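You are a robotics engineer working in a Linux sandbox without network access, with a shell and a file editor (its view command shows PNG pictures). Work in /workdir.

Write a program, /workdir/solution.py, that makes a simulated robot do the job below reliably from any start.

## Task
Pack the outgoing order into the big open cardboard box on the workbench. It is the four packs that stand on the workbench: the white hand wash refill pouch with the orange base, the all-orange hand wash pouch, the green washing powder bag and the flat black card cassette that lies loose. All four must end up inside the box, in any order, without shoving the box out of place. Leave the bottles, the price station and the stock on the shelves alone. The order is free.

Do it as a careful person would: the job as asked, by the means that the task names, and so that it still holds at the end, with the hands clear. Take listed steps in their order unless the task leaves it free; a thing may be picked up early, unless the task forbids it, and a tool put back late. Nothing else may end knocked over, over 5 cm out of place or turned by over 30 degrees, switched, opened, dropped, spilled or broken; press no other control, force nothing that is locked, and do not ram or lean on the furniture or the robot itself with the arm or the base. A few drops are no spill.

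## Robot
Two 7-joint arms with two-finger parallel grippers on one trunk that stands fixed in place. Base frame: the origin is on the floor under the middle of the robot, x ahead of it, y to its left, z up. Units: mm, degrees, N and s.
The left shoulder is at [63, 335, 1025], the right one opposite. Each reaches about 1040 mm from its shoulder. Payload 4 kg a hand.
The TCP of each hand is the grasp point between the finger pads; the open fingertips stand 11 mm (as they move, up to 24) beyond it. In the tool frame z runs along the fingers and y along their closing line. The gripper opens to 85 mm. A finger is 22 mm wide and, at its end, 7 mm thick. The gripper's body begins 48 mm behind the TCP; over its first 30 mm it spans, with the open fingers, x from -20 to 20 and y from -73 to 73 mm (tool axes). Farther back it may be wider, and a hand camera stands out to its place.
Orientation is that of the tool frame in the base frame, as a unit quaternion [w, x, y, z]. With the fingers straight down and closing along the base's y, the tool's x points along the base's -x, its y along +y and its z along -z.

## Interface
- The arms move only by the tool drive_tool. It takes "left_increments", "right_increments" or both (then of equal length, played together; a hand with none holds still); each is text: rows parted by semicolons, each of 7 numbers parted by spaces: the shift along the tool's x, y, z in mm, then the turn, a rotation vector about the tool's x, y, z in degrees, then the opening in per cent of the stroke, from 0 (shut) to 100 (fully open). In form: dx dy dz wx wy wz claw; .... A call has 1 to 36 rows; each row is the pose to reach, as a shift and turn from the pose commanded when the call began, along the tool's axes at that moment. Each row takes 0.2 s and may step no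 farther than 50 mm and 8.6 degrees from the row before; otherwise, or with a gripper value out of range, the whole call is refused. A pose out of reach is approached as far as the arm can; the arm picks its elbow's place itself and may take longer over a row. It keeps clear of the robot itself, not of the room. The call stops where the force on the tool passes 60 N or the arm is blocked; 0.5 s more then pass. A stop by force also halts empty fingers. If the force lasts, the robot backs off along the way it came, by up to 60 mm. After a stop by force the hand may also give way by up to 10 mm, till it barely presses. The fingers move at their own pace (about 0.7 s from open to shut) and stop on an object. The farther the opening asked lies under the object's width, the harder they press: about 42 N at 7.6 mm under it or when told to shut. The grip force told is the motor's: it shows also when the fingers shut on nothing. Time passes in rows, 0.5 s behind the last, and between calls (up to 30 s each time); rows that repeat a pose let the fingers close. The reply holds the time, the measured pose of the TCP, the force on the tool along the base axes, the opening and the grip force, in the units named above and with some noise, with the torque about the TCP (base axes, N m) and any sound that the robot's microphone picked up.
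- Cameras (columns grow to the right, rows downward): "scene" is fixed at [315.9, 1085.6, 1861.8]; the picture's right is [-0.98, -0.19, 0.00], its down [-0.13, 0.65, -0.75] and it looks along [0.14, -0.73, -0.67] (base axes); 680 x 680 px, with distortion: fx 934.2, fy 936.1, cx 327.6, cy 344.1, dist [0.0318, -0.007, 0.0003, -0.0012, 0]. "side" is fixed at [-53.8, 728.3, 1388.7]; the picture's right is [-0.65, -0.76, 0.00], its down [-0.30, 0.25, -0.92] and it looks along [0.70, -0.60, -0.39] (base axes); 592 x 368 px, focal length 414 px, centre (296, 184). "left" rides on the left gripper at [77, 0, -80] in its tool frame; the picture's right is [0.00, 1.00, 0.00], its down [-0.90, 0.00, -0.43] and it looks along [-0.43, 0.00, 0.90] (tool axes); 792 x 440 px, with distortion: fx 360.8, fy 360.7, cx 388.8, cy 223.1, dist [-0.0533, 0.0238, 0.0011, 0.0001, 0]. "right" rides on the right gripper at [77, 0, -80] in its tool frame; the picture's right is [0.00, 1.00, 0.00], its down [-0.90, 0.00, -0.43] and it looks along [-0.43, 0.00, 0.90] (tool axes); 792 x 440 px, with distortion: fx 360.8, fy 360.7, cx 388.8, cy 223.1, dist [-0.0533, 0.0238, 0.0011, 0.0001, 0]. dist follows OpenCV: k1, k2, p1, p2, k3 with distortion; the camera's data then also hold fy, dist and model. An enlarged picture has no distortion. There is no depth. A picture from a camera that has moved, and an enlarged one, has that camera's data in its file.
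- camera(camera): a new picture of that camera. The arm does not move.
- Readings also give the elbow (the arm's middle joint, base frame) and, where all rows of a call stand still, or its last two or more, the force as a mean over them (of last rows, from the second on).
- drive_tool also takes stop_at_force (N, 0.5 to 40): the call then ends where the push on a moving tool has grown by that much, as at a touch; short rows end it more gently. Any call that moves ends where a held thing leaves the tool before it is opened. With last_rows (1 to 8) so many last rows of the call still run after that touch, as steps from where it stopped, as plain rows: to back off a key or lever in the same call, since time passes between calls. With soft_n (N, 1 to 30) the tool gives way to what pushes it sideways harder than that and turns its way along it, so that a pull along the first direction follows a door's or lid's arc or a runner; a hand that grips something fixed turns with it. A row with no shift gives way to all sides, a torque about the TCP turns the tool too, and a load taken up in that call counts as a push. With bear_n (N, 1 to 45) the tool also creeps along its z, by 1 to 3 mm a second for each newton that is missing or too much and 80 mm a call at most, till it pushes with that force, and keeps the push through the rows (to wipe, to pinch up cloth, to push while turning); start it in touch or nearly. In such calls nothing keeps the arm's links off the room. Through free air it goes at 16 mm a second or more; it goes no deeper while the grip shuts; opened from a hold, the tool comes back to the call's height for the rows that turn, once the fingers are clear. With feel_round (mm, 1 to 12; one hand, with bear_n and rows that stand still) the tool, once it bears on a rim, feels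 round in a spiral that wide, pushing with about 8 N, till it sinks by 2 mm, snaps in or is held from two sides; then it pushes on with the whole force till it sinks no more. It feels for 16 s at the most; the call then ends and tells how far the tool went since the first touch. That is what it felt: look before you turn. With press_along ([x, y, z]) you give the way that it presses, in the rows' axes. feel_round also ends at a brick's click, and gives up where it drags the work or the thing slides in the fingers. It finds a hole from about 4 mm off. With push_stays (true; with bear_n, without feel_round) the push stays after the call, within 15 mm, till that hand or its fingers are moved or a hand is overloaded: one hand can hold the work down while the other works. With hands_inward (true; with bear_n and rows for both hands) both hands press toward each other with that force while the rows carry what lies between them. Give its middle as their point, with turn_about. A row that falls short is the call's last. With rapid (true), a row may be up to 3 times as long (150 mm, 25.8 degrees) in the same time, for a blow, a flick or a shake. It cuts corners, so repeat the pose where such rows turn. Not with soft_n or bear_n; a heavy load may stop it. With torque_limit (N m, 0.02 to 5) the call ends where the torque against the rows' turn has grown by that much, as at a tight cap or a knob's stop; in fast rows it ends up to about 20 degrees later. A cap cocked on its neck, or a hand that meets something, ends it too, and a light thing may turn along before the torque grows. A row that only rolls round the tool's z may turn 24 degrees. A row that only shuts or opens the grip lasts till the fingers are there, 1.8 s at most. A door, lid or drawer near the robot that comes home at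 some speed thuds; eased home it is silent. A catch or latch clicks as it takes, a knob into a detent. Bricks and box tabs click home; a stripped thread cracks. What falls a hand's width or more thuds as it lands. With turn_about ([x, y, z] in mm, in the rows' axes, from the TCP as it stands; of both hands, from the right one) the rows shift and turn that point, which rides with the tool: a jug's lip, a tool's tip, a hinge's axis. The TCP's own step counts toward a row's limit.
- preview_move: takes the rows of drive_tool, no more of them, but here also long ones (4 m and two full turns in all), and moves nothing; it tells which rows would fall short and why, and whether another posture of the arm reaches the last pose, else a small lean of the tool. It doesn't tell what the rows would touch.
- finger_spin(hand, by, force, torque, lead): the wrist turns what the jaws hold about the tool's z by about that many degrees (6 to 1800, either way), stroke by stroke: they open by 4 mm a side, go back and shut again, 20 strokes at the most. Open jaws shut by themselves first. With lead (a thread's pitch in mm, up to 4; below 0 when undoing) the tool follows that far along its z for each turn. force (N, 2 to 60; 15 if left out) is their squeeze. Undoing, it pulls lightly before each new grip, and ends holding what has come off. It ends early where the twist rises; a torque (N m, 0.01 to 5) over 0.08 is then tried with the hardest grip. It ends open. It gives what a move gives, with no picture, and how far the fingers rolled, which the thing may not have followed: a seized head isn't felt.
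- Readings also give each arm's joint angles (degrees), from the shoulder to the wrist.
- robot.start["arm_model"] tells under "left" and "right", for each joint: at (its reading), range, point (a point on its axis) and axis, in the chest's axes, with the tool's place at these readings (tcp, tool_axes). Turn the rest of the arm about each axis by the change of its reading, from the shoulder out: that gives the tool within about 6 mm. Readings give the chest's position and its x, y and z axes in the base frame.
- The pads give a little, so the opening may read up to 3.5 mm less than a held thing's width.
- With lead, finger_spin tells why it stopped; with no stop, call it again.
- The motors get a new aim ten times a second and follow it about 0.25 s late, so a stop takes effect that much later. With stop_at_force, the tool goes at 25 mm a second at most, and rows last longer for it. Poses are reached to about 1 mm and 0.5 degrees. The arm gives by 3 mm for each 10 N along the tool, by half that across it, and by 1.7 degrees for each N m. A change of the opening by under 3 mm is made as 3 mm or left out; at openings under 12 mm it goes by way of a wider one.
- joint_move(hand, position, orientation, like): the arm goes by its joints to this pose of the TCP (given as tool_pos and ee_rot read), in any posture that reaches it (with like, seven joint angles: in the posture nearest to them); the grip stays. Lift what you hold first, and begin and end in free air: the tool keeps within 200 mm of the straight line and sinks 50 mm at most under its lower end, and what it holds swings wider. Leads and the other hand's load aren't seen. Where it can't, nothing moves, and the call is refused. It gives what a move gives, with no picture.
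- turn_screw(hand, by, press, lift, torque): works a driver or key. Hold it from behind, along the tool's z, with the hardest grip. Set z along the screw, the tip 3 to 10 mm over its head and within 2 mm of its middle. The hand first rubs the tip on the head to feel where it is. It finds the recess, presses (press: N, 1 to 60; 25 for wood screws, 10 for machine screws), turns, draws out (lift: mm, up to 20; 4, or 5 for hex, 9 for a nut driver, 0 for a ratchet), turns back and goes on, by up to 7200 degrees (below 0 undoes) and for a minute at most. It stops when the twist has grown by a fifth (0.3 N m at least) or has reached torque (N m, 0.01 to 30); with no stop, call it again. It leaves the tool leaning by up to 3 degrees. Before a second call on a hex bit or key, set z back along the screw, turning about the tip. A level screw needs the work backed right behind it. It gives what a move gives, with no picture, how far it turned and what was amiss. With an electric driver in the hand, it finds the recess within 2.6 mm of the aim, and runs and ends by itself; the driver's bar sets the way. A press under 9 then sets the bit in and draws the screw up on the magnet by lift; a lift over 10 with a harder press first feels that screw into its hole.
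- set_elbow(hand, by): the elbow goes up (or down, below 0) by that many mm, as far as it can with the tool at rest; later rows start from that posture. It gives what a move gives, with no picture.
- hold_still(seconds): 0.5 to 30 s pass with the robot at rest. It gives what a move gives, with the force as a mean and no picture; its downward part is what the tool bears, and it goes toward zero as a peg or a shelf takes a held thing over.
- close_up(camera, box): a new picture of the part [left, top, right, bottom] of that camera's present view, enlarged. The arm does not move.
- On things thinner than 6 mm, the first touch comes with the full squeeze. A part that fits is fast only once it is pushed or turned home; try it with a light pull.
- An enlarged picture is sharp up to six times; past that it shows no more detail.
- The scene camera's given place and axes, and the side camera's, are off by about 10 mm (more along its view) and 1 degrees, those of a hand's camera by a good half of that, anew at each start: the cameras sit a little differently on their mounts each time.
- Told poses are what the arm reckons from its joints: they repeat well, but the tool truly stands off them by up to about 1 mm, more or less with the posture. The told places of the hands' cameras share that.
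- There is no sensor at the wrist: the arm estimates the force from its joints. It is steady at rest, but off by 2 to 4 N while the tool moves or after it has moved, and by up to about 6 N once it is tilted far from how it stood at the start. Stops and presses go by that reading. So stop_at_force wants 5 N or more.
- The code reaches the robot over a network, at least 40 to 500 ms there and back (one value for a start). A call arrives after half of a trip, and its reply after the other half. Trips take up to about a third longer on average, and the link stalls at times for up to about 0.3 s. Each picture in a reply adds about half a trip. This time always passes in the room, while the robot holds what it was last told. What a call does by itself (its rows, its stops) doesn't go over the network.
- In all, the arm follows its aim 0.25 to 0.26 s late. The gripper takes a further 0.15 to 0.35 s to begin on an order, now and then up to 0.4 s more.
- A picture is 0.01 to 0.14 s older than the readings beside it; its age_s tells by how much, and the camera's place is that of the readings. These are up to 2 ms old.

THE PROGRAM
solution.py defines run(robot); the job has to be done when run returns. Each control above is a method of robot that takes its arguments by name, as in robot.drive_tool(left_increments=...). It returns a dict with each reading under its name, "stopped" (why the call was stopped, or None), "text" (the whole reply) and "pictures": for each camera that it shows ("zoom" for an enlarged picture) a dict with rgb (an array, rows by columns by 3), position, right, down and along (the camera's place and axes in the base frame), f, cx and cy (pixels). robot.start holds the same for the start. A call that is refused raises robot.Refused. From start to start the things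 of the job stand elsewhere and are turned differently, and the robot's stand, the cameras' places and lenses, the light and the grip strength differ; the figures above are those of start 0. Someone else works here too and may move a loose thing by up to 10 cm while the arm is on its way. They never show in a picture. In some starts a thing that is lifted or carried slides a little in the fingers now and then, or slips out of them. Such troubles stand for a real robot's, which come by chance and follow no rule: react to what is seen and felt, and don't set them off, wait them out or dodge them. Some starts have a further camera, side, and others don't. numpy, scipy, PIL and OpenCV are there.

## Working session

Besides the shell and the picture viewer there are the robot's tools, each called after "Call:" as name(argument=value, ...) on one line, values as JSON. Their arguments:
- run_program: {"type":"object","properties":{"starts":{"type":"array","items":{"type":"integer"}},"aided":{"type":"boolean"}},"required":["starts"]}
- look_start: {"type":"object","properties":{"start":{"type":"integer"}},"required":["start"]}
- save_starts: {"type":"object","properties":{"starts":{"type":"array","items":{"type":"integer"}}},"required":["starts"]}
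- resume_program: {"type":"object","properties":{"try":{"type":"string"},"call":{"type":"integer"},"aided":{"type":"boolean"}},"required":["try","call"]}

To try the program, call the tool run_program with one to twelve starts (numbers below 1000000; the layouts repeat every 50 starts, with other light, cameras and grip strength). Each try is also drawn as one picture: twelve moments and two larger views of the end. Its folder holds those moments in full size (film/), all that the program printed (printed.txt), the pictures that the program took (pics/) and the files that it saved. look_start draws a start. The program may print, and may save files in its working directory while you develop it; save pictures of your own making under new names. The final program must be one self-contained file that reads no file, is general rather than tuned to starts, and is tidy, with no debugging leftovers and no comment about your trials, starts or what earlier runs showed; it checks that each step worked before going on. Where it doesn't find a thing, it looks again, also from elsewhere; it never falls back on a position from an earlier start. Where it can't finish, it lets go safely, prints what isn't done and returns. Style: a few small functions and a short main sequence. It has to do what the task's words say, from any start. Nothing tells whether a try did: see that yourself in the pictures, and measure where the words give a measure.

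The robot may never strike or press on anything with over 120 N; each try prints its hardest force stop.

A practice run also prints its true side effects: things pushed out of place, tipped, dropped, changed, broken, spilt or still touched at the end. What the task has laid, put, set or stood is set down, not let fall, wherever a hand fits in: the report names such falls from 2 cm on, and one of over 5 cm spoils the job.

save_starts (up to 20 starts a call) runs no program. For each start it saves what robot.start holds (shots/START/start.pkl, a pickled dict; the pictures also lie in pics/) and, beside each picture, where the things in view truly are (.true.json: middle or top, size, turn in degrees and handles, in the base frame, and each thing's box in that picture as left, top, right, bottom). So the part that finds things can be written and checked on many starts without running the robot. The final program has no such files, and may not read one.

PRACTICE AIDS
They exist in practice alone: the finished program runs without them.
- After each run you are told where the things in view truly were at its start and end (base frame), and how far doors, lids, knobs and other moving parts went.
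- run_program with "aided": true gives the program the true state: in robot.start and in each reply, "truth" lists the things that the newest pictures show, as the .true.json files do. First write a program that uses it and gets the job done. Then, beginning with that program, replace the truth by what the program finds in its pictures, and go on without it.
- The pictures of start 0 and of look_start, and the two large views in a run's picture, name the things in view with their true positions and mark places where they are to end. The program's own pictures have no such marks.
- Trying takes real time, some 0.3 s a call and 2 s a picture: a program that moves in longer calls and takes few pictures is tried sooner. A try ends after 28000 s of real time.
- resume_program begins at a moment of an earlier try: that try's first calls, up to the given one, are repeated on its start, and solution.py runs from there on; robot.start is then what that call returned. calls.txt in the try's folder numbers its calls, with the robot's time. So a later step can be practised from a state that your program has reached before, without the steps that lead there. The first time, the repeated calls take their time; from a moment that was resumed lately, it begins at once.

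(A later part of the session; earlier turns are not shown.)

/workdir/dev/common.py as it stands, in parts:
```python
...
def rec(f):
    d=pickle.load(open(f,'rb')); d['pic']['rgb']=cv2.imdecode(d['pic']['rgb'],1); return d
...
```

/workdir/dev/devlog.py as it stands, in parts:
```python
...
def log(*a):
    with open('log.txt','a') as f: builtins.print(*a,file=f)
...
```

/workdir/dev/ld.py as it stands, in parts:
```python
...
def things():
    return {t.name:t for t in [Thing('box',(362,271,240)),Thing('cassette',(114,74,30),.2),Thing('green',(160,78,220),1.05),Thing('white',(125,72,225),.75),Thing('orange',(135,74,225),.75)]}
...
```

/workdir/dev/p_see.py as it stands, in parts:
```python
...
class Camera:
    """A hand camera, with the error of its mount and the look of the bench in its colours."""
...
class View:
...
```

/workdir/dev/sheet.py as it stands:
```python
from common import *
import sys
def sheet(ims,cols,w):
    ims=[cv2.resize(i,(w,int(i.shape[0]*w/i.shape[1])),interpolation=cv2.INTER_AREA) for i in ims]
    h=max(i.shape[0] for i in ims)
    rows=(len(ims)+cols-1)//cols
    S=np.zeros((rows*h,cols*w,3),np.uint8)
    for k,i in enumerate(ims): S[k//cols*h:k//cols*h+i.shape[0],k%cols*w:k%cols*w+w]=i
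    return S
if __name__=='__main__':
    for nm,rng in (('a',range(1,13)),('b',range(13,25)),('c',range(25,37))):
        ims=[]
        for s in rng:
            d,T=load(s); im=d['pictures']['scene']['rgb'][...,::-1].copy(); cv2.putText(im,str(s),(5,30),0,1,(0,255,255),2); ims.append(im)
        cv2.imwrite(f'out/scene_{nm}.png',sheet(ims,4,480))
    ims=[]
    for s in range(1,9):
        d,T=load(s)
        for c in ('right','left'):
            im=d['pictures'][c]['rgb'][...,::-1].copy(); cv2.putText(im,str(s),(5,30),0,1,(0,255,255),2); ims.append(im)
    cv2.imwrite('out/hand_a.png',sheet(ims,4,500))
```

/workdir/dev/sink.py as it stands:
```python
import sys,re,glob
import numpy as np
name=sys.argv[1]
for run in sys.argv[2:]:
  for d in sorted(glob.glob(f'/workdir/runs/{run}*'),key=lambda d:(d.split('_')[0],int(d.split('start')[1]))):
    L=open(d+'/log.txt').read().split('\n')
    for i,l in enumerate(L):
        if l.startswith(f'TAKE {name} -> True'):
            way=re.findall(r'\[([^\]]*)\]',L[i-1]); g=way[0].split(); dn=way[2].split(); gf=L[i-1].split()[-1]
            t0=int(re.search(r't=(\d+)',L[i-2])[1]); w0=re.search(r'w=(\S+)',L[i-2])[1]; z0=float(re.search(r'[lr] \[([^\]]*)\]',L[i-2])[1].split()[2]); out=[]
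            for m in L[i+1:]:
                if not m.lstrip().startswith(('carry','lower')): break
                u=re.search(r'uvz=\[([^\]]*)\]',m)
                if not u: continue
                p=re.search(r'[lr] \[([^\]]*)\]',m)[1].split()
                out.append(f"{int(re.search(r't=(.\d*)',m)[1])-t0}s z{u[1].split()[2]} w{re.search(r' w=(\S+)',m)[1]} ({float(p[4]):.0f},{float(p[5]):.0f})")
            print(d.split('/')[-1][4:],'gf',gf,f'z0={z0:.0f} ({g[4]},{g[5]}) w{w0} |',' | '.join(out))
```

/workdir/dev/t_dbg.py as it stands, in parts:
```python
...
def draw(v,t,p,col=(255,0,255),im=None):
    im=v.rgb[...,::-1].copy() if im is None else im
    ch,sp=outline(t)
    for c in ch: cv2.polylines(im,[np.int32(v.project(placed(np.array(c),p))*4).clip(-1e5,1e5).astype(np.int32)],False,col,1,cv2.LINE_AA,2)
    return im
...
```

```bash
cd /workdir/dev && python sink.py white 051 052 053; python sink.py orange 051 052 053
```

```text
start10 gf 16.3 z0=939 (13,16) w4.0 | 2s z-71 w4.3 (13,16) | 5s z-69 w4.3 (17,28) | 9s z-73 w4.3 (14,2) | 19s z-78 w4.3 (10,0) | 21s z-78 w4.0 (10,0)
start11 gf 39.0 z0=948 (27,-6) w2.5 | 1s z-80 w2.9 (27,-6) | 4s z-79 w2.5 (33,-22) | 7s z-82 w2.5 (34,-2) | 18s z-93 w1.4 (34,-2) | 20s z-93 w1.4 (34,-2) | 22s z-93 w1.4 (34,-2)
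start12 gf 21.7 z0=940 (16,8) w2.8 | 3s z-70 w2.8 (16,8) | 6s z-71 w3.1 (17,22) | 12s z-74 w3.6 (19,-5) | 23s z-86 w2.5 (13,-1) | 25s z-86 w2.5 (13,-1)
start13 gf 18.6 z0=938 (12,-1) w4.4 | 2s z-67 w4.4 (12,-1) | 5s z-68 w4.4 (12,-0) | 9s z-68 w4.4 (13,4) | 19s z-70 w3.6 (11,1) | 21s z-70 w3.2 (11,0) | 23s z-69 w3.6 (11,0)
start18 gf 27.5 z0=948 (27,-1) w3.2 | 2s z-82 w2.4 (27,-1) | 5s z-80 w1.5 (28,-2) | 10s z-80 w1.5 (34,7) | 21s z-80 w1.5 (28,5) | 24s z-79 w1.5 (28,5)
start35 gf 29.3 z0=953 (34,0) w1.7 | 1s z-83 w1.7 (33,-0) | 4s z-88 w1.7 (40,0) | 9s z-90 w1.7 (43,-9) | 18s z-94 w1.7 (36,-8) | 21s z-92 w1.7 (36,-8) | 23s z-91 w1.7 (36,-8)
start14 gf 32.4 z0=941 (17,0) w1.6 | 2s z-70 w1.6 (17,0) | 5s z-70 w1.6 (19,0) | 9s z-71 w1.6 (22,19) | 20s z-85 w1.6 (13,2) | 22s z-85 w1.6 (13,2)
start15 gf 21.3 z0=951 (32,5) w3.3 | 1s z-85 w2.0 (32,5) | 4s z-85 w1.7 (32,20) | 10s z-87 w1.7 (43,-8) | 19s z-88 w1.7 (38,-7) | 23s z-88 w1.7 (38,-7)
start16 gf 16.6 z0=942 (18,1) w4.9 | 1s z-70 w5.1 (18,1) | 4s z-72 w4.9 (22,2) | 7s z-74 w4.3 (22,-1) | 18s z-77 w4.3 (14,-1) | 20s z-74 w4.3 (14,-1)
start17 gf 19.2 z0=944 (20,7) w4.0 | 2s z-74 w4.0 (20,7) | 5s z-75 w3.5 (27,14) | 10s z-83 w2.8 (27,-4) | 20s z-88 w1.5 (14,-2) | 23s z-88 w1.5 (14,-2) | 25s z-87 w1.5 (14,-1)
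start19 gf 26.9 z0=940 (15,4) w1.6 | 2s z-70 w2.0 (15,4) | 4s z-70 w1.6 (17,6) | 9s z-71 w1.6 (16,1) | 19s z-89 w1.2 (14,1) | 21s z-87 w5.2 (14,1)
start20 gf 26.0 z0=937 (7,-1) w2.1 | 2s z-67 w2.1 (7,-0) | 5s z-67 w2.1 (9,-1) | 9s z-68 w1.5 (2,6) | 19s z-68 w1.5 (1,-5) | 22s z-68 w1.5 (1,-5) | 23s z-67 w1.5 (1,-5)
start21 gf 20.6 z0=940 (16,12) w4.0 | 2s z-71 w3.5 (16,12) | 5s z-70 w3.5 (17,24) | 12s z-74 w4.0 (18,-10) | 22s z-82 w1.5 (14,-0) | 24s z-82 w1.5 (13,-0)
start23 gf 25.6 z0=939 (15,0) w2.4 | 2s z-70 w2.4 (15,0) | 5s z-74 w3.5 (16,0) | 8s z-77 w3.5 (17,-2) | 18s z-84 w1.6 (12,0) | 21s z-83 w1.6 (12,0)
start24 gf 34.0 z0=955 (37,1) w1.6 | 2s z-88 w1.6 (36,2) | 5s z-99 w1.6 (32,-3) | 9s z-102 w1.6 (50,-4) | 18s z-103 w1.6 (43,-5) | 21s z-100 w1.6 (43,-5) | 23s z-99 w1.6 (43,-5)
start26 gf 37.8 z0=943 (21,13) w1.9 | 2s z-71 w1.5 (20,13) | 6s z-70 w1.5 (24,27) | 12s z-86 w1.1 (24,-8) | 22s z-87 w1.5 (20,-7) | 25s z-85 w1.5 (20,-7)
start28 gf 27.8 z0=945 (25,-11) w3.2 | 1s z-75 w3.6 (26,-11) | 5s z-75 w3.2 (26,-26) | 10s z-75 w3.6 (36,-0) | 21s z-81 w2.9 (36,-0) | 24s z-79 w2.3 (37,-0)
start29 gf 34.2 z0=940 (17,0) w2.1 | 3s z-70 w1.7 (17,-0) | 6s z-69 w1.7 (18,-1) | 10s z-69 w1.7 (21,2) | 21s z-78 w2.7 (16,-1) | 24s z-83 w1.7 (16,-1)
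start34 gf 28.9 z0=944 (21,-15) w2.7 | 2s z-78 w1.5 (21,-14) | 6s z-76 w2.0 (27,-28) | 10s z-83 w1.5 (28,-3) | 21s z-89 w1.5 (16,-0) | 23s z-89 w1.5 (16,-0)
start10 gf 34.3 z0=940 (16,-3) w1.3 | 2s z-68 w1.3 (16,-3) | 5s z-68 w1.3 (17,-8) | 10s z-69 w1.3 (17,-2) | 20s z-69 w1.3 (15,1) | 22s z-68 w1.3 (14,1)
start11 gf 38.3 z0=940 (14,1) w2.2 | 2s z-67 w1.4 (14,2) | 5s z-69 w1.4 (15,2) | 10s z-69 w1.4 (17,20) | 19s z-72 w1.4 (11,0) | 22s z-72 w1.4 (11,0) | 23s z-72 w1.4 (10,0)
start12 gf 21.6 z0=938 (9,0) w2.5 | 3s z-68 w1.7 (9,-0) | 6s z-69 w1.7 (9,-1) | 10s z-69 w1.7 (11,5) | 20s z-69 w1.7 (8,2) | 23s z-67 w1.7 (8,2)
start13 gf 15.8 z0=940 (16,1) w5.6 | 2s z-69 w5.6 (16,1) | 5s z-69 w5.6 (17,1) | 9s z-69 w5.6 (22,16) | 19s z-71 w5.2 (12,2) | 21s z-72 w4.4 (11,2) | 22s z-71 w4.4 (11,2)
start18 gf 25.6 z0=950 (32,-3) w2.0 | 1s z-81 w2.0 (31,-3) | 5s z-84 w1.5 (34,-7) | 9s z-86 w1.5 (43,2) | 19s z-88 w1.5 (35,1) | 22s z-86 w1.5 (35,1) | 24s z-86 w1.5 (35,1)
start35 gf 29.7 z0=952 (32,-1) w2.0 | 2s z-86 w1.7 (32,-0) | 5s z-90 w1.7 (33,-4) | 11s z-90 w1.7 (44,0) | 21s z-93 w1.4 (32,3) | 24s z-92 w1.4 (33,3)
start14 gf 32.4 z0=952 (33,0) w1.6 | 1s z-85 w1.6 (33,1) | 4s z-85 w1.2 (28,5) | 11s z-85 w1.6 (44,-16) | 21s z-86 w1.6 (35,-12) | 24s z-85 w1.2 (35,-12)
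start15 gf 20.0 z0=954 (37,1) w2.0 | 2s z-83 w2.0 (36,1) | 4s z-87 w1.7 (40,-2) | 8s z-84 w1.7 (50,-4) | 17s z-92 w1.7 (44,-3) | 20s z-92 w1.7 (43,-2) | 22s z-92 w1.7 (43,-2)
start16 gf 18.8 z0=939 (14,2) w3.2 | 2s z-68 w3.2 (14,2) | 5s z-68 w3.2 (14,1) | 10s z-68 w3.2 (18,-7) | 19s z-72 w3.5 (9,2) | 22s z-73 w3.5 (9,2)
start17 gf 14.3 z0=938 (12,-1) w6.0 | 2s z-68 w6.5 (12,-2) | 5s z-68 w6.5 (11,-1) | 10s z-68 w6.5 (11,11) | 20s z-69 w6.5 (11,-0) | 23s z-67 w6.0 (11,-0)
start19 gf 27.2 z0=938 (10,-2) w2.4 | 2s z-66 w2.4 (10,-2) | 5s z-66 w2.4 (10,-1) | 11s z-68 w2.8 (11,-4) | 21s z-74 w2.4 (9,1) | 24s z-72 w2.0 (8,2)
start20 gf 16.7 z0=940 (16,-10) w4.0 | 1s z-70 w4.4 (16,-10) | 4s z-70 w4.0 (17,-25) | 7s z-71 w3.6 (20,-6) | 17s z-71 w2.5 (13,-0) | 20s z-70 w1.5 (13,-0)
start21 gf 18.1 z0=939 (14,0) w2.4 | 2s z-67 w2.4 (14,-0) | 5s z-68 w2.4 (14,-0) | 9s z-68 w2.9 (14,1) | 18s z-70 w1.5 (14,0) | 21s z-68 w1.5 (13,0)
start23 gf 15.2 z0=937 (10,-1) w6.1 | 1s z-68 w6.1 (10,-1) | 4s z-68 w6.1 (10,-4) | 9s z-70 w5.1 (9,-5) | 19s z-72 w5.1 (8,2) | 22s z-71 w5.1 (9,2)
start24 gf 33.4 z0=952 (34,-5) w1.6 | 1s z-91 w1.6 (34,-5) | 4s z-94 w1.6 (32,-5) | 9s z-90 w1.6 (47,4) | 18s z-107 w1.6 (38,1) | 21s z-108 w1.6 (38,1) | 23s z-105 w1.6 (38,1)
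start26 gf 37.6 z0=942 (20,3) w1.5 | 2s z-72 w1.5 (20,2) | 5s z-75 w1.5 (22,6) | 12s z-83 w2.2 (25,-13) | 22s z-91 w1.5 (18,5) | 24s z-90 w1.5 (18,5) | 26s z-91 w1.5 (18,4)
start28 gf 25.4 z0=944 (21,3) w1.6 | 3s z-72 w1.6 (21,3) | 6s z-73 w2.0 (21,7) | 10s z-76 w2.9 (29,10) | 20s z-85 w1.6 (14,-1) | 23s z-86 w1.6 (13,-1)
start29 gf 35.3 z0=938 (11,1) w2.3 | 1s z-67 w2.3 (11,1) | 5s z-68 w2.1 (12,3) | 10s z-71 w1.7 (13,5) | 20s z-72 w1.7 (9,-1) | 24s z-70 w1.7 (9,-1)
start34 gf 14.5 z0=941 (15,0) w5.3 | 2s z-69 w5.6 (15,0) | 5s z-70 w5.3 (15,1) | 10s z-71 w4.8 (19,-19) | 21s z-73 w4.4 (14,1) | 24s z-71 w4.1 (14,1)
```

```bash
cd /workdir/runs && for f in 0*/log.txt; do grep -B3 -H 'held thing left' $f | grep -E 'held thing' | sed -E 's/j=\[[^]]*\] //; s/F=\[[^]]*\] //; s/ +/ /g; s/\/log.txt:/ /' | cut -c1-170; done; grep -l 'CARRY.*False' 0*/log.txt
```

```text
008_start1 high t=38.1 left p=[697.9 466. 914.1 -26.1 25.9 -0.1] err=[ -0.5 -0.2 -140. -0.1 0.2 0.1] spare=75 w=0.0 gf=13.0 q=[-15. 41.1 10.7 77.7 -35.5 49.2 68.9] stop=s
008_start1 stopped in row 6 (left hand): the held thing left the tool; the commanded pose is now the measured one
009_start15 step t=105.2 left p=[ 937.4 173.5 1008.9 -38.1 35.1 24.2] err=[ 0.9 -0.1 -1.1 -0.1 0.4 -0.8] spare=15 w=0.0 gf=17.0 q=[ 17.8 63.1 37. 25.7 -36.9 54.2 44.4] st
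011_start1 high t=139.5 right p=[ 753.9 -435.1 1117.1 -4.1 28. -0.5] err=[ 0.4 0.7 -107.9 -0.1 -2.1 0.2] spare=68 w=0.0 gf=18.2 q=[-11. 35.5 -3.2 50.4 0.1 66.2 4.8] stop=
011_start1 STOPPED stopped in row 9 (right hand): the held thing left the tool; the commanded pose is now the measured one
011_start4 high t=123.3 right p=[ 452.4 -299.1 1050.4 63. 31.7 1.8] err=[ -0.1 -1. -176.6 0. -0. 0.2] spare=64 w=0.0 gf=29.6 q=[ 7.5 8.3 31.8 106.8 -38.7 70.9 101.2] stop
011_start4 STOPPED stopped in row 5 (right hand): the held thing left the tool; the commanded pose is now the measured one
020_start10 high t=39.9 left p=[ 550.6 408. 1055.3 55.9 20. 0.6] err=[-0.6 -0.2 0.4 -0.1 0.1 -0.2] spare=96 w=35.3 gf=2.0 q=[ 14.2 18.1 17.9 87.1 12. 64.6 -57.6] stop=sto
020_start10 STOPPED stopped in row 13 (left hand): the held thing left the tool; the commanded pose is now the measured one
020_start17 high t=47.5 left p=[527.3 444.8 827.8 -17.2 18.3 -0.2] err=[ -0.7 -1.1 -227.8 -0.2 -1.7 -1.1] spare=28 w=33.5 gf=13.1 q=[ -9.3 32.6 16.7 114. -47.8 28.3 81. ]
020_start17 STOPPED stopped in row 3 (left hand): the held thing left the tool; the commanded pose is now the measured one
020_start22 high t=50.4 left p=[567.3 340.2 833.5 95.6 30.6 0.2] err=[ -0.3 -1. -223.4 -0.4 0.4 5.5] spare=30 w=12.9 gf=15.6 q=[ 20.5 47.4 8.8 84.8 25.3 61.7 -124.3] stop
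020_start22 STOPPED stopped in row 4 (left hand): the held thing left the tool; the commanded pose is now the measured one
025_start16 CYC 22 25.0 gf 19.0 LOST stopped in row 6 (left hand): the held thing left the tool; the commanded pose is now the measured one
025_start20 CYC 22 25.0 gf 26.1 LOST stopped in row 7 (left hand): the held thing left the tool; the commanded pose is now the measured one
025_start20 CYC 30 25.0 gf 26.7 LOST stopped in row 6 (left hand): the held thing left the tool; the commanded pose is now the measured one
025_start4 CYC 30 25.0 gf 33.8 LOST stopped in row 6 (left hand): the held thing left the tool; the commanded pose is now the measured one
031_start4  carry t=281 r [ 519.1 -494.3 1067.7 -82.3 21.9 1.7] err=[ -1.4 0.6 -157.3] w=0.0 sw=-0 STOP row 6 (right hand): the held thing left the tool; the comma
031_start8  lower t=260 l [ 843.7 199.3 1231.3 20. 39.7 -20.3] err=[ 1.7 0.9 253.9] w=0.0 sw=-21 STOP row 1 (left hand): the held thing left the tool; the comman
038_start11 CYC 38 20 8 12 push 0 gf 11.4 10.0 0.1 w 10.1 9.7 7.6 LOST 64 stopped in row 10 (left hand): the held thing left the tool; the commanded pose is now the measu
038_start11 CYC 38 20 8 25 push 0 gf 13.2 9.7 0.0 w 8.3 10.1 7.6 LOST 66 stopped in row 10 (left hand): the held thing left the tool; the commanded pose is now the measur
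038_start11 CYC 42 10 8 12 push 1 gf 20.5 6.1 0.1 w 11.5 9.4 7.6 LOST 36 stopped in row 9 (left hand): the held thing left the tool; the commanded pose is now the measure
038_start6 CYC 38 10 8 25 push 0 gf 15.1 11.9 0.3 w 10.4 9.7 8.0 LOST 38 stopped in row 10 (left hand): the held thing left the tool; the commanded pose is now the measur
040_start20 CYC 45 15 3.5 30 push 1 gf 19.7 0.2 0.2 w 10.1 3.6 3.6 LOST 74 stopped in row 6 (left hand): the held thing left the tool; the commanded pose is now the measu
040_start20 CYC 47 5 3.5 0 push 1 gf 23.0 0.1 0.1 w 10.4 4.0 4.0 LOST 149 stopped in row 9 (left hand): the held thing left the tool; the commanded pose is now the measur
040_start20 CYC 39 25 3.5 30 push 2 gf 16.8 0.1 0.1 w 8.0 2.9 2.9 LOST 66 stopped in row 5 (left hand): the held thing left the tool; the commanded pose is now the measur
040_start4 CYC 39 25 0.0 30 push -1 gf 35.5 30.4 30.4 w 4.0 0.0 0.0 LOST 76 stopped in row 6 (left hand): the held thing left the tool; the commanded pose is now the meas
040_start4 CYC 39 25 0.0 15 push 1 gf 33.2 30.6 30.6 w 1.9 0.0 0.0 LOST 96 stopped in row 6 (left hand): the held thing left the tool; the commanded pose is now the measu
045_start15  carry t=93 l [ 677.9 310. 1057.7 -63.5 30.8 -0.3] err=[-217.2 172.4 -4. ][-35.1 -10.1 -2.6] w=53.5 sw=1 STOP row 13 (left hand): the held thing left the tool
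045_start15  carry t=190 l [603.2 350. 847.4 -77.6 27.1 0.7] err=[ 0. 0.3 -208.1][ 0.4 -0.6 -2.6] w=59.7 sw=4 STOP row 5 (left hand): the held thing left the tool; the co
045_start15  carry t=291 l [619. 350. 897. -72.7 29.7 0.6] err=[ -0.1 0.7 -157.6] w=31.4 sw=2 STOP row 6 (left hand): the held thing left the tool; the comman
045_start15  carry t=513 l [ 805.4 367.6 1053.4 22.9 28.6 -5. ] err=[ -0.4 -0.1 -158.5][-0.4 -5.2 1.7] w=0.0 sw=1 STOP row 6 (left hand): the held thing left the tool; th
046_start8  back t=237 L=65 err=[ 105. -211.7 1.2 -32. -0. 22.8] mom=22.4 r=480 w=0.0 gf=24.6 uv=-19,49 sink=282 stopped in row 16 (left hand): the held thing left the to
047_start22  carry t=89 l [567.2 330.8 864.6 95.4 31.8 -0.1] err=[ -0.3 0.4 -189.5] w=39.5 sw=-0 uvz=[ 40 3 -90] box=[863.0, 28.0]29.0 STOP row 5 (left hand): the held th
053_start25  carry t=94 l [477.9 473.6 903.1 91.8 21.3 -1.2] err=[ 0.1 -0.1 -152.6] w=6.5 sw=-2 uvz=[ 7 -7 -128] box=[497.0, 115.0]-92.0 STOP row 5 (left hand): the held 
053_start32  carry t=90 l [571.2 437.9 928. 12.9 11.2 0.1] err=[ 0.8 0.1 -127.1] w=3.2 sw=1 uvz=[ -3 -1 -153] box=[650.0, 45.0]-58.0 STOP row 6 (left hand): the held thin
031_start4/log.txt
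031_start8/log.txt
045_start15/log.txt
045_start35/log.txt
047_start22/log.txt
053_start25/log.txt
053_start32/log.txt
053_start34/log.txt
```

```bash
cd /workdir/runs && grep -n 'loc v2[5-9] green\|loc v3[0-9] green' 053_start34/log.txt | cut -c1-150; ls 031_start4 045_start15 045_start35 031_start8| tr '\n' ' ' | cut -c1-3000; grep -n 'z78[3-9]' */log.txt | grep -v cassette | cut -c1-160 | head -20; cat ../dev/common.py ../dev/mont.py
```

```text
79:  loc v25 green n=8 [1006.5  553.5   60.9] s=0.59 was None err [582.5 -38.1   nan] z872
87:  loc v27 green n=2 [1074.   632.7   89.8] s=0.75 was [1006.5  553.5   60.9] err [ 571.  -382.1    nan] z872
90:  loc v29 green n=2 [1087.5  638.    90.4] s=0.55 was [1006.5  553.5   60.9] err [ 572.5 -401.     nan] z872
105:  loc v37 green n=8 [984.8 557.5  45.6] s=0.54 was None err [559.5 135.8   nan] z872
113:  loc v39 green n=2 [1068.7  636.3   89.9] s=0.76 was [984.8 557.5  45.6] err [ 574.1 -377.5    nan] z872
031_start4: calls.txt film film.png log.txt pics printed.txt solution.py v000_start.pkl v001_tour.pkl v002_tour.pkl v003_tour.pkl v004_tour.pkl v005_tour.pkl v006_tour.pkl v007_tour.pkl v008_tour.pkl v009_spot.pkl v010_spot.pkl v011_spot.pkl v012_review.pkl v013_review.pkl v014_spot.pkl v015_review.pkl v016_review.pkl v017_spot.pkl v018_tour.pkl v019_tour.pkl v020_tour.pkl v021_tour.pkl v022_tour.pkl v023_tour.pkl v024_tour.pkl v025_tour.pkl v026_spot.pkl v027_review.pkl v028_review.pkl v029_spot.pkl v030_review.pkl v031_review.pkl  031_start8: calls.txt film film.png log.txt pics printed.txt solution.py v000_start.pkl v001_tour.pkl v002_tour.pkl v003_tour.pkl v004_tour.pkl v005_tour.pkl v006_tour.pkl v007_tour.pkl v008_tour.pkl v009_tour.pkl v010_tour.pkl v011_tour.pkl v012_tour.pkl v013_tour.pkl v014_tour.pkl v015_tour.pkl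 v016_tour.pkl v017_spot.pkl v018_spot.pkl v019_spot.pkl v020_spot.pkl v021_spot.pkl v022_spot.pkl v023_review.pkl v024_review.pkl v025_spot.pkl v026_tour.pkl v027_tour.pkl v028_tour.pkl v029_tour.pkl v030_tour.pkl v031_tour.pkl v032_tour.pkl v033_tour.pkl v034_spot.pkl v035_review.pkl v036_review.pkl v037_tour.pkl v038_tour.pkl v039_tour.pkl v040_tour.pkl v041_tour.pkl v042_tour.pkl v043_tour.pkl v044_tour.pkl v045_spot.pkl v046_review.pkl v047_review.pkl v048_tour.pkl v049_tour.pkl v050_tour.pkl v051_tour.pkl v052_tour.pkl v053_tour.pkl v054_tour.pkl v055_tour.pkl  045_start15: calls.txt film film.png log.txt pics printed.txt solution.py v000_start.pkl v001_tour.pkl v002_tour.pkl v003_tour.pkl v004_tour.pkl v005_tour.pkl v006_tour.pkl v007_tour.pkl v008_tour.pkl v009_spot.pkl v010_spot.pkl v011_spot.pkl v012_tour.pkl v013_tour.pkl v014_tour.pkl v015_tour.pkl v016_tour.pkl v017_tour.pkl v018_tour.pkl v019_tour.pkl v020_spot.pkl v021_spot.pkl v022_spot.pkl v023_tour.pkl v024_tour.pkl v025_tour.pkl v026_tour.pkl v027_tour.pkl v028_tour.pkl v029_tour.pkl v030_tour.pkl v031_spot.pkl v032_spot.pkl v033_spot.pkl v034_tour.pkl v035_tour.pkl v036_tour.pkl v037_tour.pkl v038_tour.pkl v039_tour.pkl v040_tour.pkl v041_tour.pkl v042_spot.pkl v043_spot.pkl v044_spot.pkl v045_review.pkl v046_review.pkl v047_tour.pkl v048_tour.pkl v049_tour.pkl v050_tour.pkl v051_tour.pkl v052_tour.pkl v053_tour.pkl v054_tour.pkl v055_spot.pkl v056_spot.pkl v057_review.pkl v058_review.pkl v059_spot.pkl v060_review.pkl v061_review.pkl  045_start35: calls.txt film film.png log.txt pics printed.txt solution.py v000_start.pkl v001_tour.pkl v002_tour.pkl v003_tour.pkl v004_tour.pkl v005_tour.pkl v006_tour.pkl v007_tour.pkl v008_tour.pkl v009_spot.pkl v010_spot.pkl v011_spot.pkl v012_review.pkl v013_review.pkl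 v014_spot.pkl v015_review.pkl v016_review.pkl v017_spot.pkl v018_review.pkl v019_review.pkl v020_spot.pkl v021_tour.pkl v022_tour.pkl v023_tour.pkl v024_tour.pkl v025_tour.pkl v026_tour.pkl v027_tour.pkl v028_tour.pkl v029_spot.pkl v030_tour.pkl v031_tour.pkl v032_tour.pkl v033_tour.pkl v034_tour.pkl v035_tour.pkl v036_tour.pkl v037_tour.pkl v038_tour.pkl v
import pickle, json, glob, os, numpy as np, cv2
def load(s):
    d=pickle.load(open(f'/workdir/shots/{s}/start.pkl','rb'))
    T={}
    for f in glob.glob(f'/workdir/shots/{s}/pics/*.true.json'):
        for t in json.load(open(f))['things']: T[t['name']]=t
    return d,T
def starts(): return sorted(int(x) for x in os.listdir('/workdir/shots'))
from scipy.spatial.transform import Rotation as Rot
def proj(pic,P):
    P=np.asarray(P,float)-pic['position']
    x,y,z=P@pic['right'],P@pic['down'],P@pic['along']
    x,y=x/z,y/z
    if 'dist' in pic:
        k1,k2,p1,p2,k3=pic['dist']; r2=x*x+y*y; f=1+k1*r2+k2*r2*r2+k3*r2**3
        x,y=x*f+2*p1*x*y+p2*(r2+2*x*x),y*f+p1*(r2+2*y*y)+2*p2*x*y
    return np.stack([pic['cx']+pic['f']*x,pic['cy']+pic.get('fy',pic['f'])*y],-1)
def rectify(pic,o,u,v,nu,nv):
    a,b=np.meshgrid(np.arange(nu),np.arange(nv))
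    uv=proj(pic,np.array(o)+a[...,None]*np.array(u)+b[...,None]*np.array(v)).astype(np.float32)
    return cv2.remap(pic['rgb'],uv[...,0],uv[...,1],cv2.INTER_LINEAR)
NAMES={'cassette':'card cassette','white':'hand wash refill pouch','orange':'sandal hand wash pouch','green':'washing powder bag','box':'open cardboard box'}
np.set_printoptions(precision=1, suppress=True, linewidth=170)
def rec(f):
    d=pickle.load(open(f,'rb')); d['pic']['rgb']=cv2.imdecode(d['pic']['rgb'],1); return d
def tp(d,n):
    t=d['truth'][NAMES[n]]; return np.array([*t['centre'][:2],t.get('yaw',np.nan)],float)
def dirs(): return sorted(os.path.dirname(f) for f in glob.glob('/workdir/runs/*/sv_right_3.pkl'))
import sys,cv2
from sheet import sheet
out,cols,w=sys.argv[1],int(sys.argv[2]),int(sys.argv[3])
ims=[]
for f in sys.argv[4:]:
    im=cv2.imread(f); cv2.putText(im,'/'.join(f.split('/')[-3:]).replace('/pics','').replace('/film',''),(5,22),0,0.7,(0,255,255),2); ims.append(im)
cv2.imwrite(out,sheet(ims,cols,w))
```

```bash
cd /workdir/dev && cat > vm.py <<'E'
"""montage of logged views: vm.py out cols width run_dir n n n ..."""
import sys,glob
from common import *
from sheet import sheet
out,cols,w,d=sys.argv[1],int(sys.argv[2]),int(sys.argv[3]),sys.argv[4]
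ims=[]
for n in sys.argv[5:]:
    f=glob.glob(f'/workdir/runs/{d}/v{int(n):03d}_*.pkl')[0]; im=rec(f)['pic']['rgb'][...,::-1].copy()
    cv2.putText(im,f.split('/')[-1][:-4],(5,22),0,0.7,(0,255,255),2); ims.append(im)
cv2.imwrite(out,sheet(ims,cols,w))
E
python vm.py out/a.png 2 700 031_start8 26 27 28 29 30 31; python vm.py out/b.png 2 700 053_start34 26 27 18 19; grep -E 'TAKE|CARRY|PRINT' ../runs/031_start8/log.txt ../runs/045_start15/log.txt
```

```text
../runs/031_start8/log.txt:TAKE cassette -> False
../runs/031_start8/log.txt:TAKE cassette -> True
../runs/031_start8/log.txt:CARRY cassette -> True
../runs/031_start8/log.txt:TAKE green -> True
../runs/031_start8/log.txt:CARRY green -> False
../runs/031_start8/log.txt:TAKE white -> True
../runs/031_start8/log.txt:CARRY white -> True
../runs/031_start8/log.txt:TAKE orange -> True
../runs/031_start8/log.txt:CARRY orange -> True
../runs/031_start8/log.txt:PRINT Not done: the green pack is not in the box.
../runs/045_start15/log.txt:TAKE cassette -> True
../runs/045_start15/log.txt:CARRY cassette -> False
../runs/045_start15/log.txt:TAKE cassette -> True
../runs/045_start15/log.txt:CARRY cassette -> False
../runs/045_start15/log.txt:TAKE cassette -> True
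../runs/045_start15/log.txt:CARRY cassette -> False
../runs/045_start15/log.txt:TAKE cassette -> True
../runs/045_start15/log.txt:CARRY cassette -> True
../runs/045_start15/log.txt:TAKE green -> True
../runs/045_start15/log.txt:CARRY green -> False
../runs/045_start15/log.txt:TAKE white -> True
../runs/045_start15/log.txt:CARRY white -> True
../runs/045_start15/log.txt:TAKE orange -> True
../runs/045_start15/log.txt:CARRY orange -> True
../runs/045_start15/log.txt:PRINT Not done: the green pack is not in the box.
```

View /workdir/dev/out/b.png

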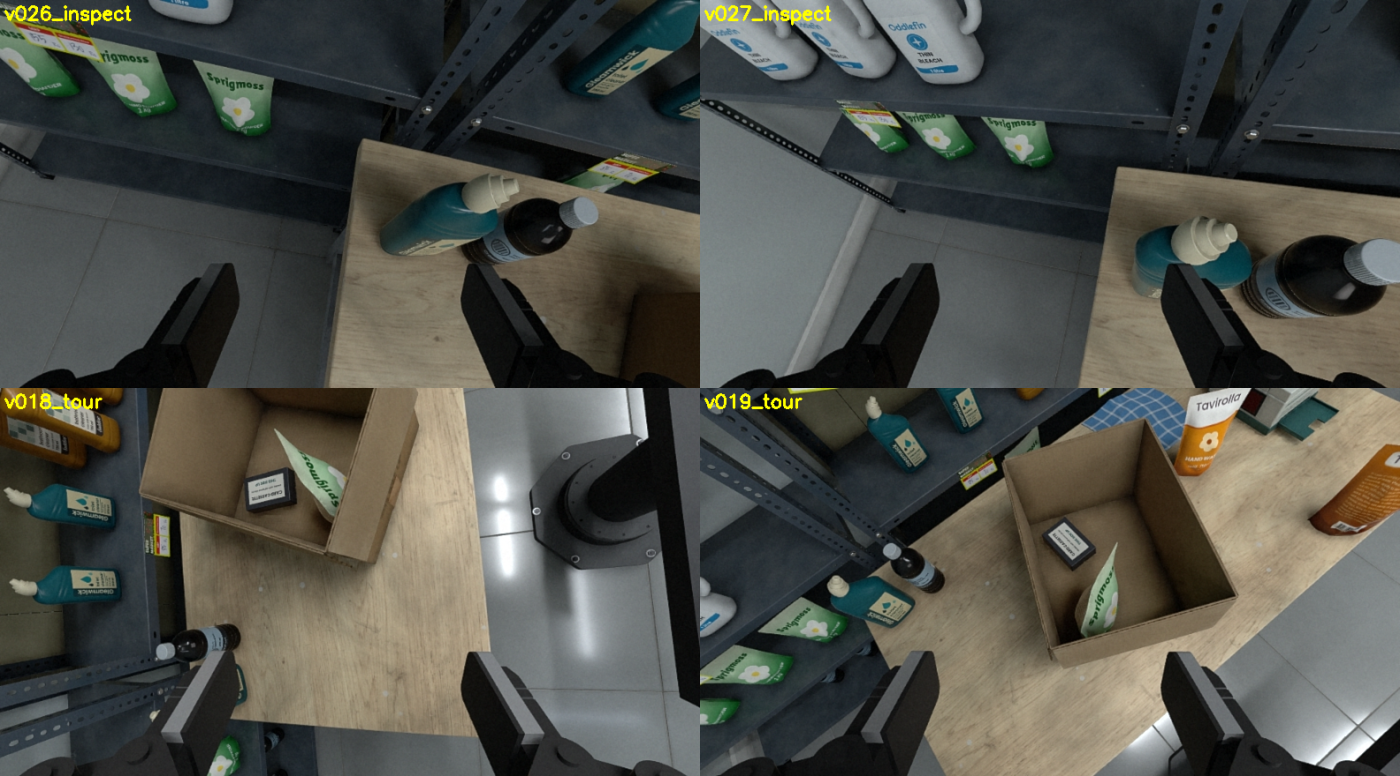

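```bash
cd /workdir/dev && python vm.py out/a.png 2 700 045_start15 47 48 49 50; python vm.py out/b.png 2 700 031_start8 26 27 28 35
```

```text
(no output)
```

View /workdir/dev/out/a.png

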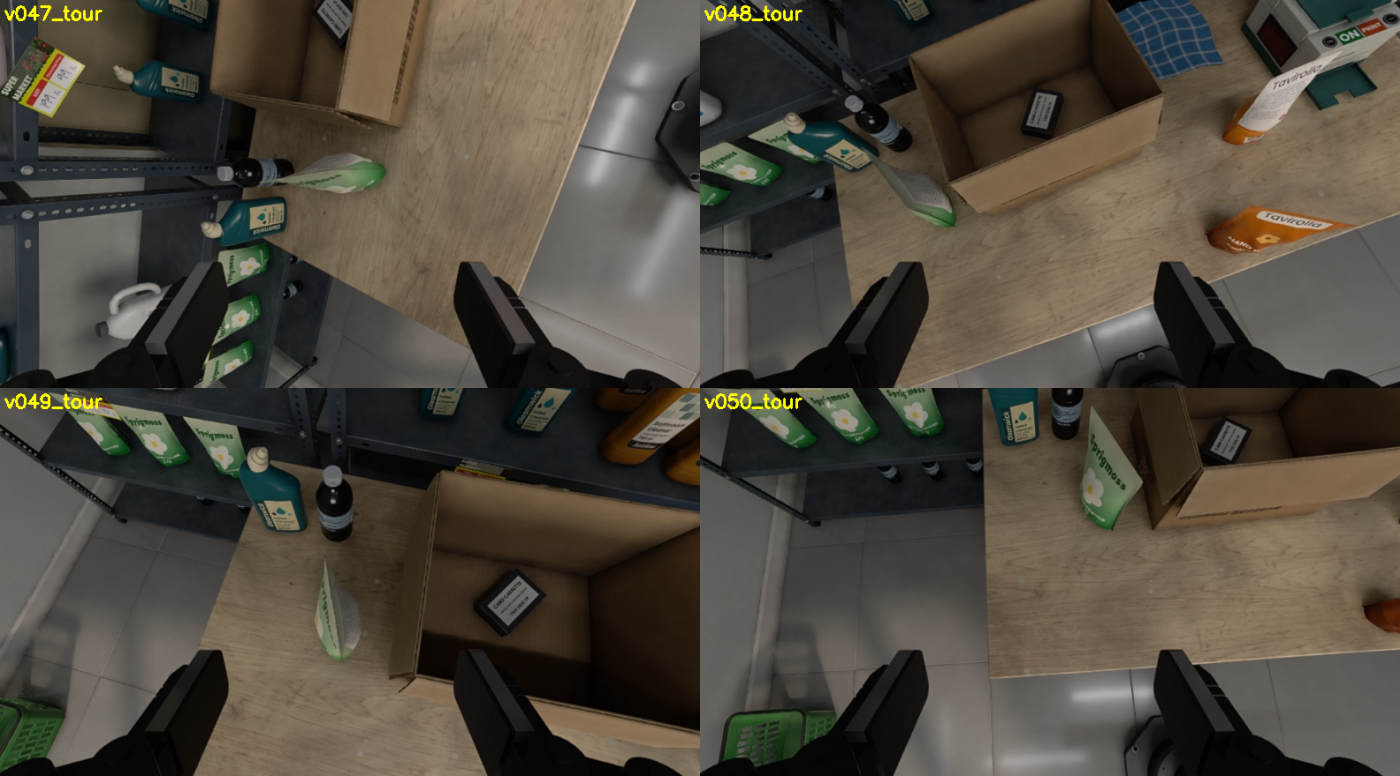

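View /workdir/dev/out/b.png

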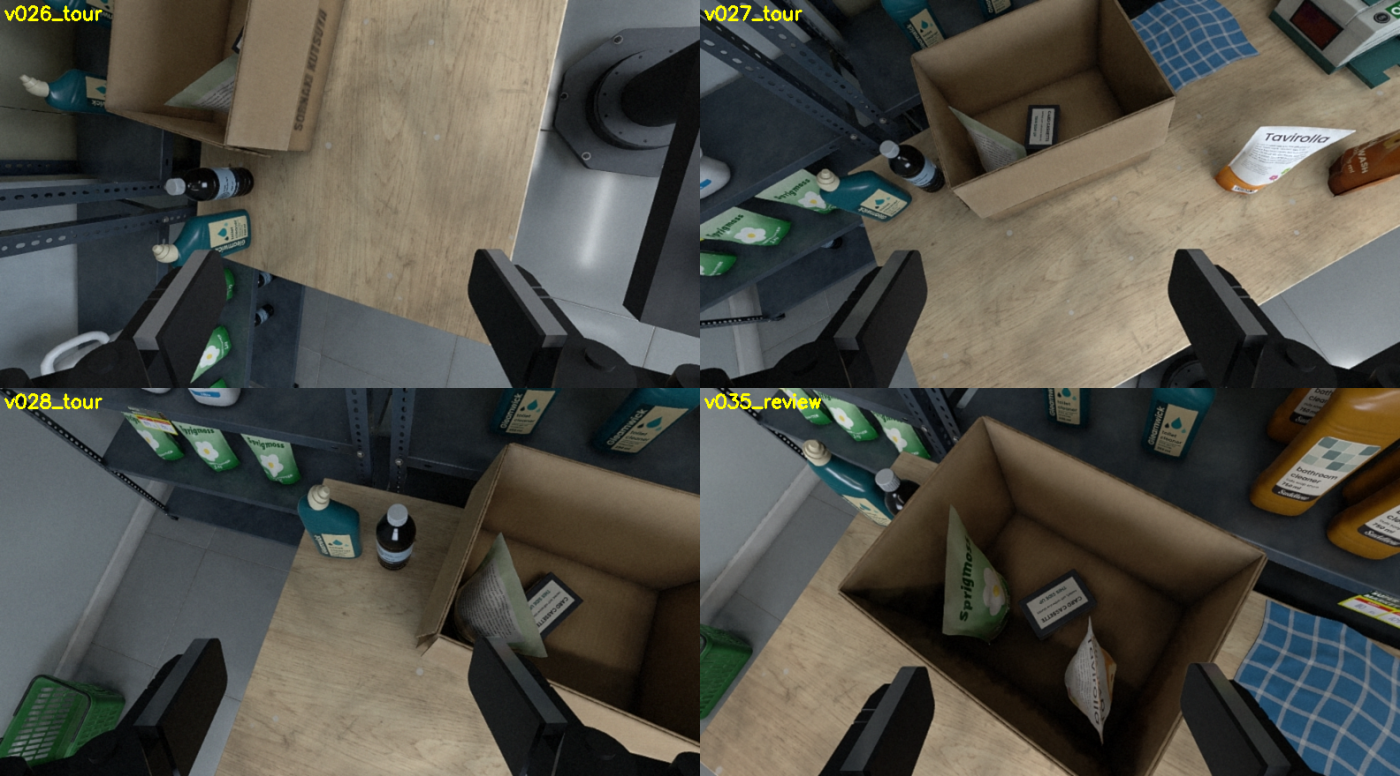

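```bash
cd /workdir/dev && cat t_dbg.py | head -30; for r in 051_start12 052_start21 052_start23 053_start26 053_start29 053_start34 051_start13; do echo $r; grep ' IN ' ../runs/$r/log.txt | grep -v cassette | sed -E 's/ +/ /g' | awk '{print}' | cut -c1-130; done
```

```text
from ld import *
from sheet import sheet
def draw(v,t,p,col=(255,0,255),im=None):
    im=v.rgb[...,::-1].copy() if im is None else im
    ch,sp=outline(t)
    for c in ch: cv2.polylines(im,[np.int32(v.project(placed(np.array(c),p))*4).clip(-1e5,1e5).astype(np.int32)],False,col,1,cv2.LINE_AA,2)
    return im
if __name__=='__main__':
  ims=[]
  for a in sys.argv[1:]:
    d,n=a.split(':'); cams,views,r=survey('/workdir/runs/'+d); t=things()[n]; p=tp(r,n)
    print([c.offset for c in cams.values()],[c.wood for c in cams.values()])
    p,_=minimise(lambda x:-match(t,views,x,1),p,[3,3,2]); print(perr(p,tp(r,n)),_,match(t,views,p[None],0))
    for v in views:
        c=v.project(np.r_[p[:2],760+t.size[2]*.7]).astype(int)
        if not(0<c[0]<792 and 0<c[1]<440): continue
        print('  ',[x[0].round(2) for x in likeness(t,[v],p[None],1)])
        im=draw(v,t,p); m=v.evidence[1].reshape(440,792,-1); m=np.uint8(255*np.dstack([m[...,0]+m[...,3]*.5,m[...,0]+m[...,1]+m[...,2]*.5,m[...,0]+m[...,2]]).clip(0,1))
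        ims.append(np.vstack([cv2.getRectSubPix(x,(180,180),c.astype(float)) for x in(im,m)]))
  cv2.imwrite('out/v2.png',sheet(ims,9,200))
051_start12
 loc v19 green IN n=2 [575.9 27.7 129. ] s=0.76 was [580.8 12.2 -43.2] err [-0.1 0.2 nan] z875
 loc v24 white IN n=2 [ 642.1 -143.5 41. ] s=1.04 was [683.4 -84. 52.3] err [-61.5 -6.8 nan] z877
 loc v24 green IN n=2 [574. 30.9 128.8] s=0.84 was [575.9 27.7 129. ] err [ 2.2 -1.8 nan] z875
 loc v29 orange IN n=2 [627.7 -64.2 100.7] s=1.34 was [560.2 -74.3 -26.7] err [-12.8 -77.7 nan] z878
 loc v29 white IN n=2 [ 642.4 -143.9 41.5] s=1.03 was [ 642.1 -143.5 41. ] err [-61.6 -6.8 nan] z877
 loc v29 green IN n=2 [572. 31.7 128.8] s=0.75 was [574. 30.9 128.8] err [ 2.7 -0.9 nan] z875
052_start21
 loc v23 green IN n=2 [545.4 -91.7 146.3] s=0.62 was [551.7 -91.3 -31.7] err [ 5.6 -0.2 nan] z875
 loc v28 white IN n=2 [725.7 -95.4 70.8] s=1.11 was [ 686.7 -154.2 76.9] err [44.3 -6.6 nan] z877
 loc v28 green IN n=2 [551.2 -91.5 144.8] s=0.94 was [551.7 -91.3 -31.7] err [-1.3 -5.3 nan] z875
 loc v33 orange IN n=2 [ 499.7 -230.5 110.8] s=2.05 was [ 579.1 -205.9 -13.7] err [-0.1 77.4 nan] z878
 loc v33 white IN n=2 [725.8 -94.1 70.9] s=1.09 was [725.7 -95.4 70.8] err [45.4 -6.3 nan] z877
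 loc v33 green IN n=2 [543.5 -87.9 148. ] s=0.98 was [551.2 -91.5 144.8] err [ 4.2 -5.8 nan] z875
052_start23
 loc v19 green IN n=2 [558.8 23. 126.5] s=0.66 was [549.9 20.8 -50. ] err [5.1 5.2 nan] z875
 loc v24 white IN n=2 [ 612.8 -102.2 42.9] s=2.20 was [623.2 -95.8 45.8] err [2.4 2.9 nan] z877
 loc v24 green IN n=2 [566.8 16.3 130.7] s=0.57 was [549.9 20.8 -50. ] err [-4.9 3.1 nan] z875
 loc v29 orange IN n=2 [431.4 -33.1 77.8] s=1.53 was [501.6 -67.9 117. ] err [29. 78.5 nan] z878
 loc v29 white IN n=2 [ 612. -102.6 42.9] s=2.21 was [ 612.8 -102.2 42.9] err [1.6 3.2 nan] z877
 loc v29 green IN n=2 [565.6 18.4 130. ] s=0.60 was [549.9 20.8 -50. ] err [-2.5 2.7 nan] z875
053_start26
 loc v23 green IN n=2 [636. 133.5 150. ] s=1.54 was [618.5 137. -25.8] err [-1.9 -2.7 nan] z875
 loc v28 white IN n=2 [698.9 -31.4 50.3] s=1.29 was [730. 38. 62.6] err [-56.6 -9.2 nan] z877
 loc v28 green IN n=2 [625.6 138.9 150.9] s=1.38 was [636. 133.5 150. ] err [ 9.9 -2.4 nan] z875
 loc v33 orange IN n=2 [594.5 12.9 107.4] s=1.22 was [628.2 29. 101.4] err [2.5 5. nan] z877
 loc v33 white IN n=2 [697.8 -30.6 48.3] s=1.24 was [698.9 -31.4 50.3] err [-56.4 -9.7 nan] z877
 loc v33 green IN n=2 [624.7 139.7 150.7] s=1.35 was [625.6 138.9 150.9] err [11. -2.6 nan] z875
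053_start29
 loc v25 green IN n=2 [535.6 85.3 159.7] s=1.09 was [544.3 85.1 -18.7] err [2.9 1.8 nan] z875
 loc v30 white IN n=2 [654.5 25. -3.8] s=0.95 was [673.8 19.3 -8.1] err [ 1.7 -1.9 nan] z877
 loc v30 green IN n=2 [541.5 82.3 160. ] s=0.93 was [535.6 85.3 159.7] err [-3.6 2.6 nan] z875
 loc v35 orange IN n=2 [541.1 -12.2 150.4] s=1.09 was [543.6 -16.5 -28.2] err [-5.8 3.8 nan] z878
 loc v35 white IN n=2 [650.3 27.2 176.3] s=1.02 was [654.5 25. -3.8] err [-0.4 0.8 nan] z877
 loc v35 green IN n=2 [471.8 112.8 134.2] s=0.95 was [541.5 82.3 160. ] err [63.2 28. nan] z875
053_start34
 loc v54 white IN n=2 [748.7 -37.7 15. ] s=0.81 was [747.8 -46. 35.6] err [-0.2 0.4 nan] z877
 loc v59 orange IN n=2 [572.3 11.3 66.8] s=1.86 was [644. -2.1 107.9] err [-1.5 67.6 nan] z877
 loc v59 white IN n=2 [749.2 -44.5 9.6] s=0.83 was [748.7 -37.7 15. ] err [-0.9 -6.4 nan] z877
051_start13
 loc v19 green IN n=2 [485.8 109.3 154.5] s=0.77 was [494.2 105. -24.1] err [-2.4 0.7 nan] z875
 loc v24 orange IN n=2 [630.2 67.3 164. ] s=1.35 was [649.5 62.3 -21.1] err [ 0.9 -0.1 nan] z877
 loc v24 green IN n=2 [449.4 130. 152.3] s=0.97 was [485.8 109.3 154.5] err [39.5 -0.8 nan] z875
 loc v29 white IN n=2 [518.8 28. 158.9] s=1.16 was [524.9 9. -20. ] err [-4.8 -0.8 nan] z877
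 loc v29 orange IN n=2 [629.9 67.4 163.9] s=1.46 was [630.2 67.3 164. ] err [ 1.2 -0.1 nan] z877
 loc v29 green IN n=2 [479.2 114.4 152.7] s=1.09 was [449.4 130. 152.3] err [-2.7 -1.8 nan] z875
```

```bash
cd /workdir/dev && cat > rv.py <<'E'
"""rv.py run_dir:n:name ... draws the review pair n-1,n with the logged estimate of the thing"""
from ld import *
from t_dbg import draw
from sheet import sheet
import re
def view(d,n):
    r=rec(glob.glob(f'{d}/v{n:03d}_*.pkl')[0]); c=Camera(); c.offset,c.wood=r['cam']; return View(r['pic'],c),r
if __name__=='__main__':
  ims=[]
  for a in sys.argv[1:]:
    d,n,name=a.split(':'); d='/workdir/runs/'+d; n=int(n)
    l=[l for l in open(d+'/log.txt') if l.startswith(f'  loc v{n} {name}')][0]
    p,was=[np.array(x.split(),float) for x in re.findall(r'\[([^\]]*)\]',l)[:2]]
    t=things()[name]; t.packed=' IN ' in l
    for k in (n-1,n):
        v,r=view(d,k); im=draw(v,t,p); im=draw(v,t,was,(0,255,255),im); ims.append(im[:,100:700])
  cv2.imwrite('out/a.png',sheet(ims,4,450))
E
export OMP_NUM_THREADS=1; python rv.py 051_start12:29:orange 052_start21:33:orange 052_start23:29:orange 053_start34:59:orange 051_start12:24:white 053_start29:35:green
```

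```text
(no output)
```

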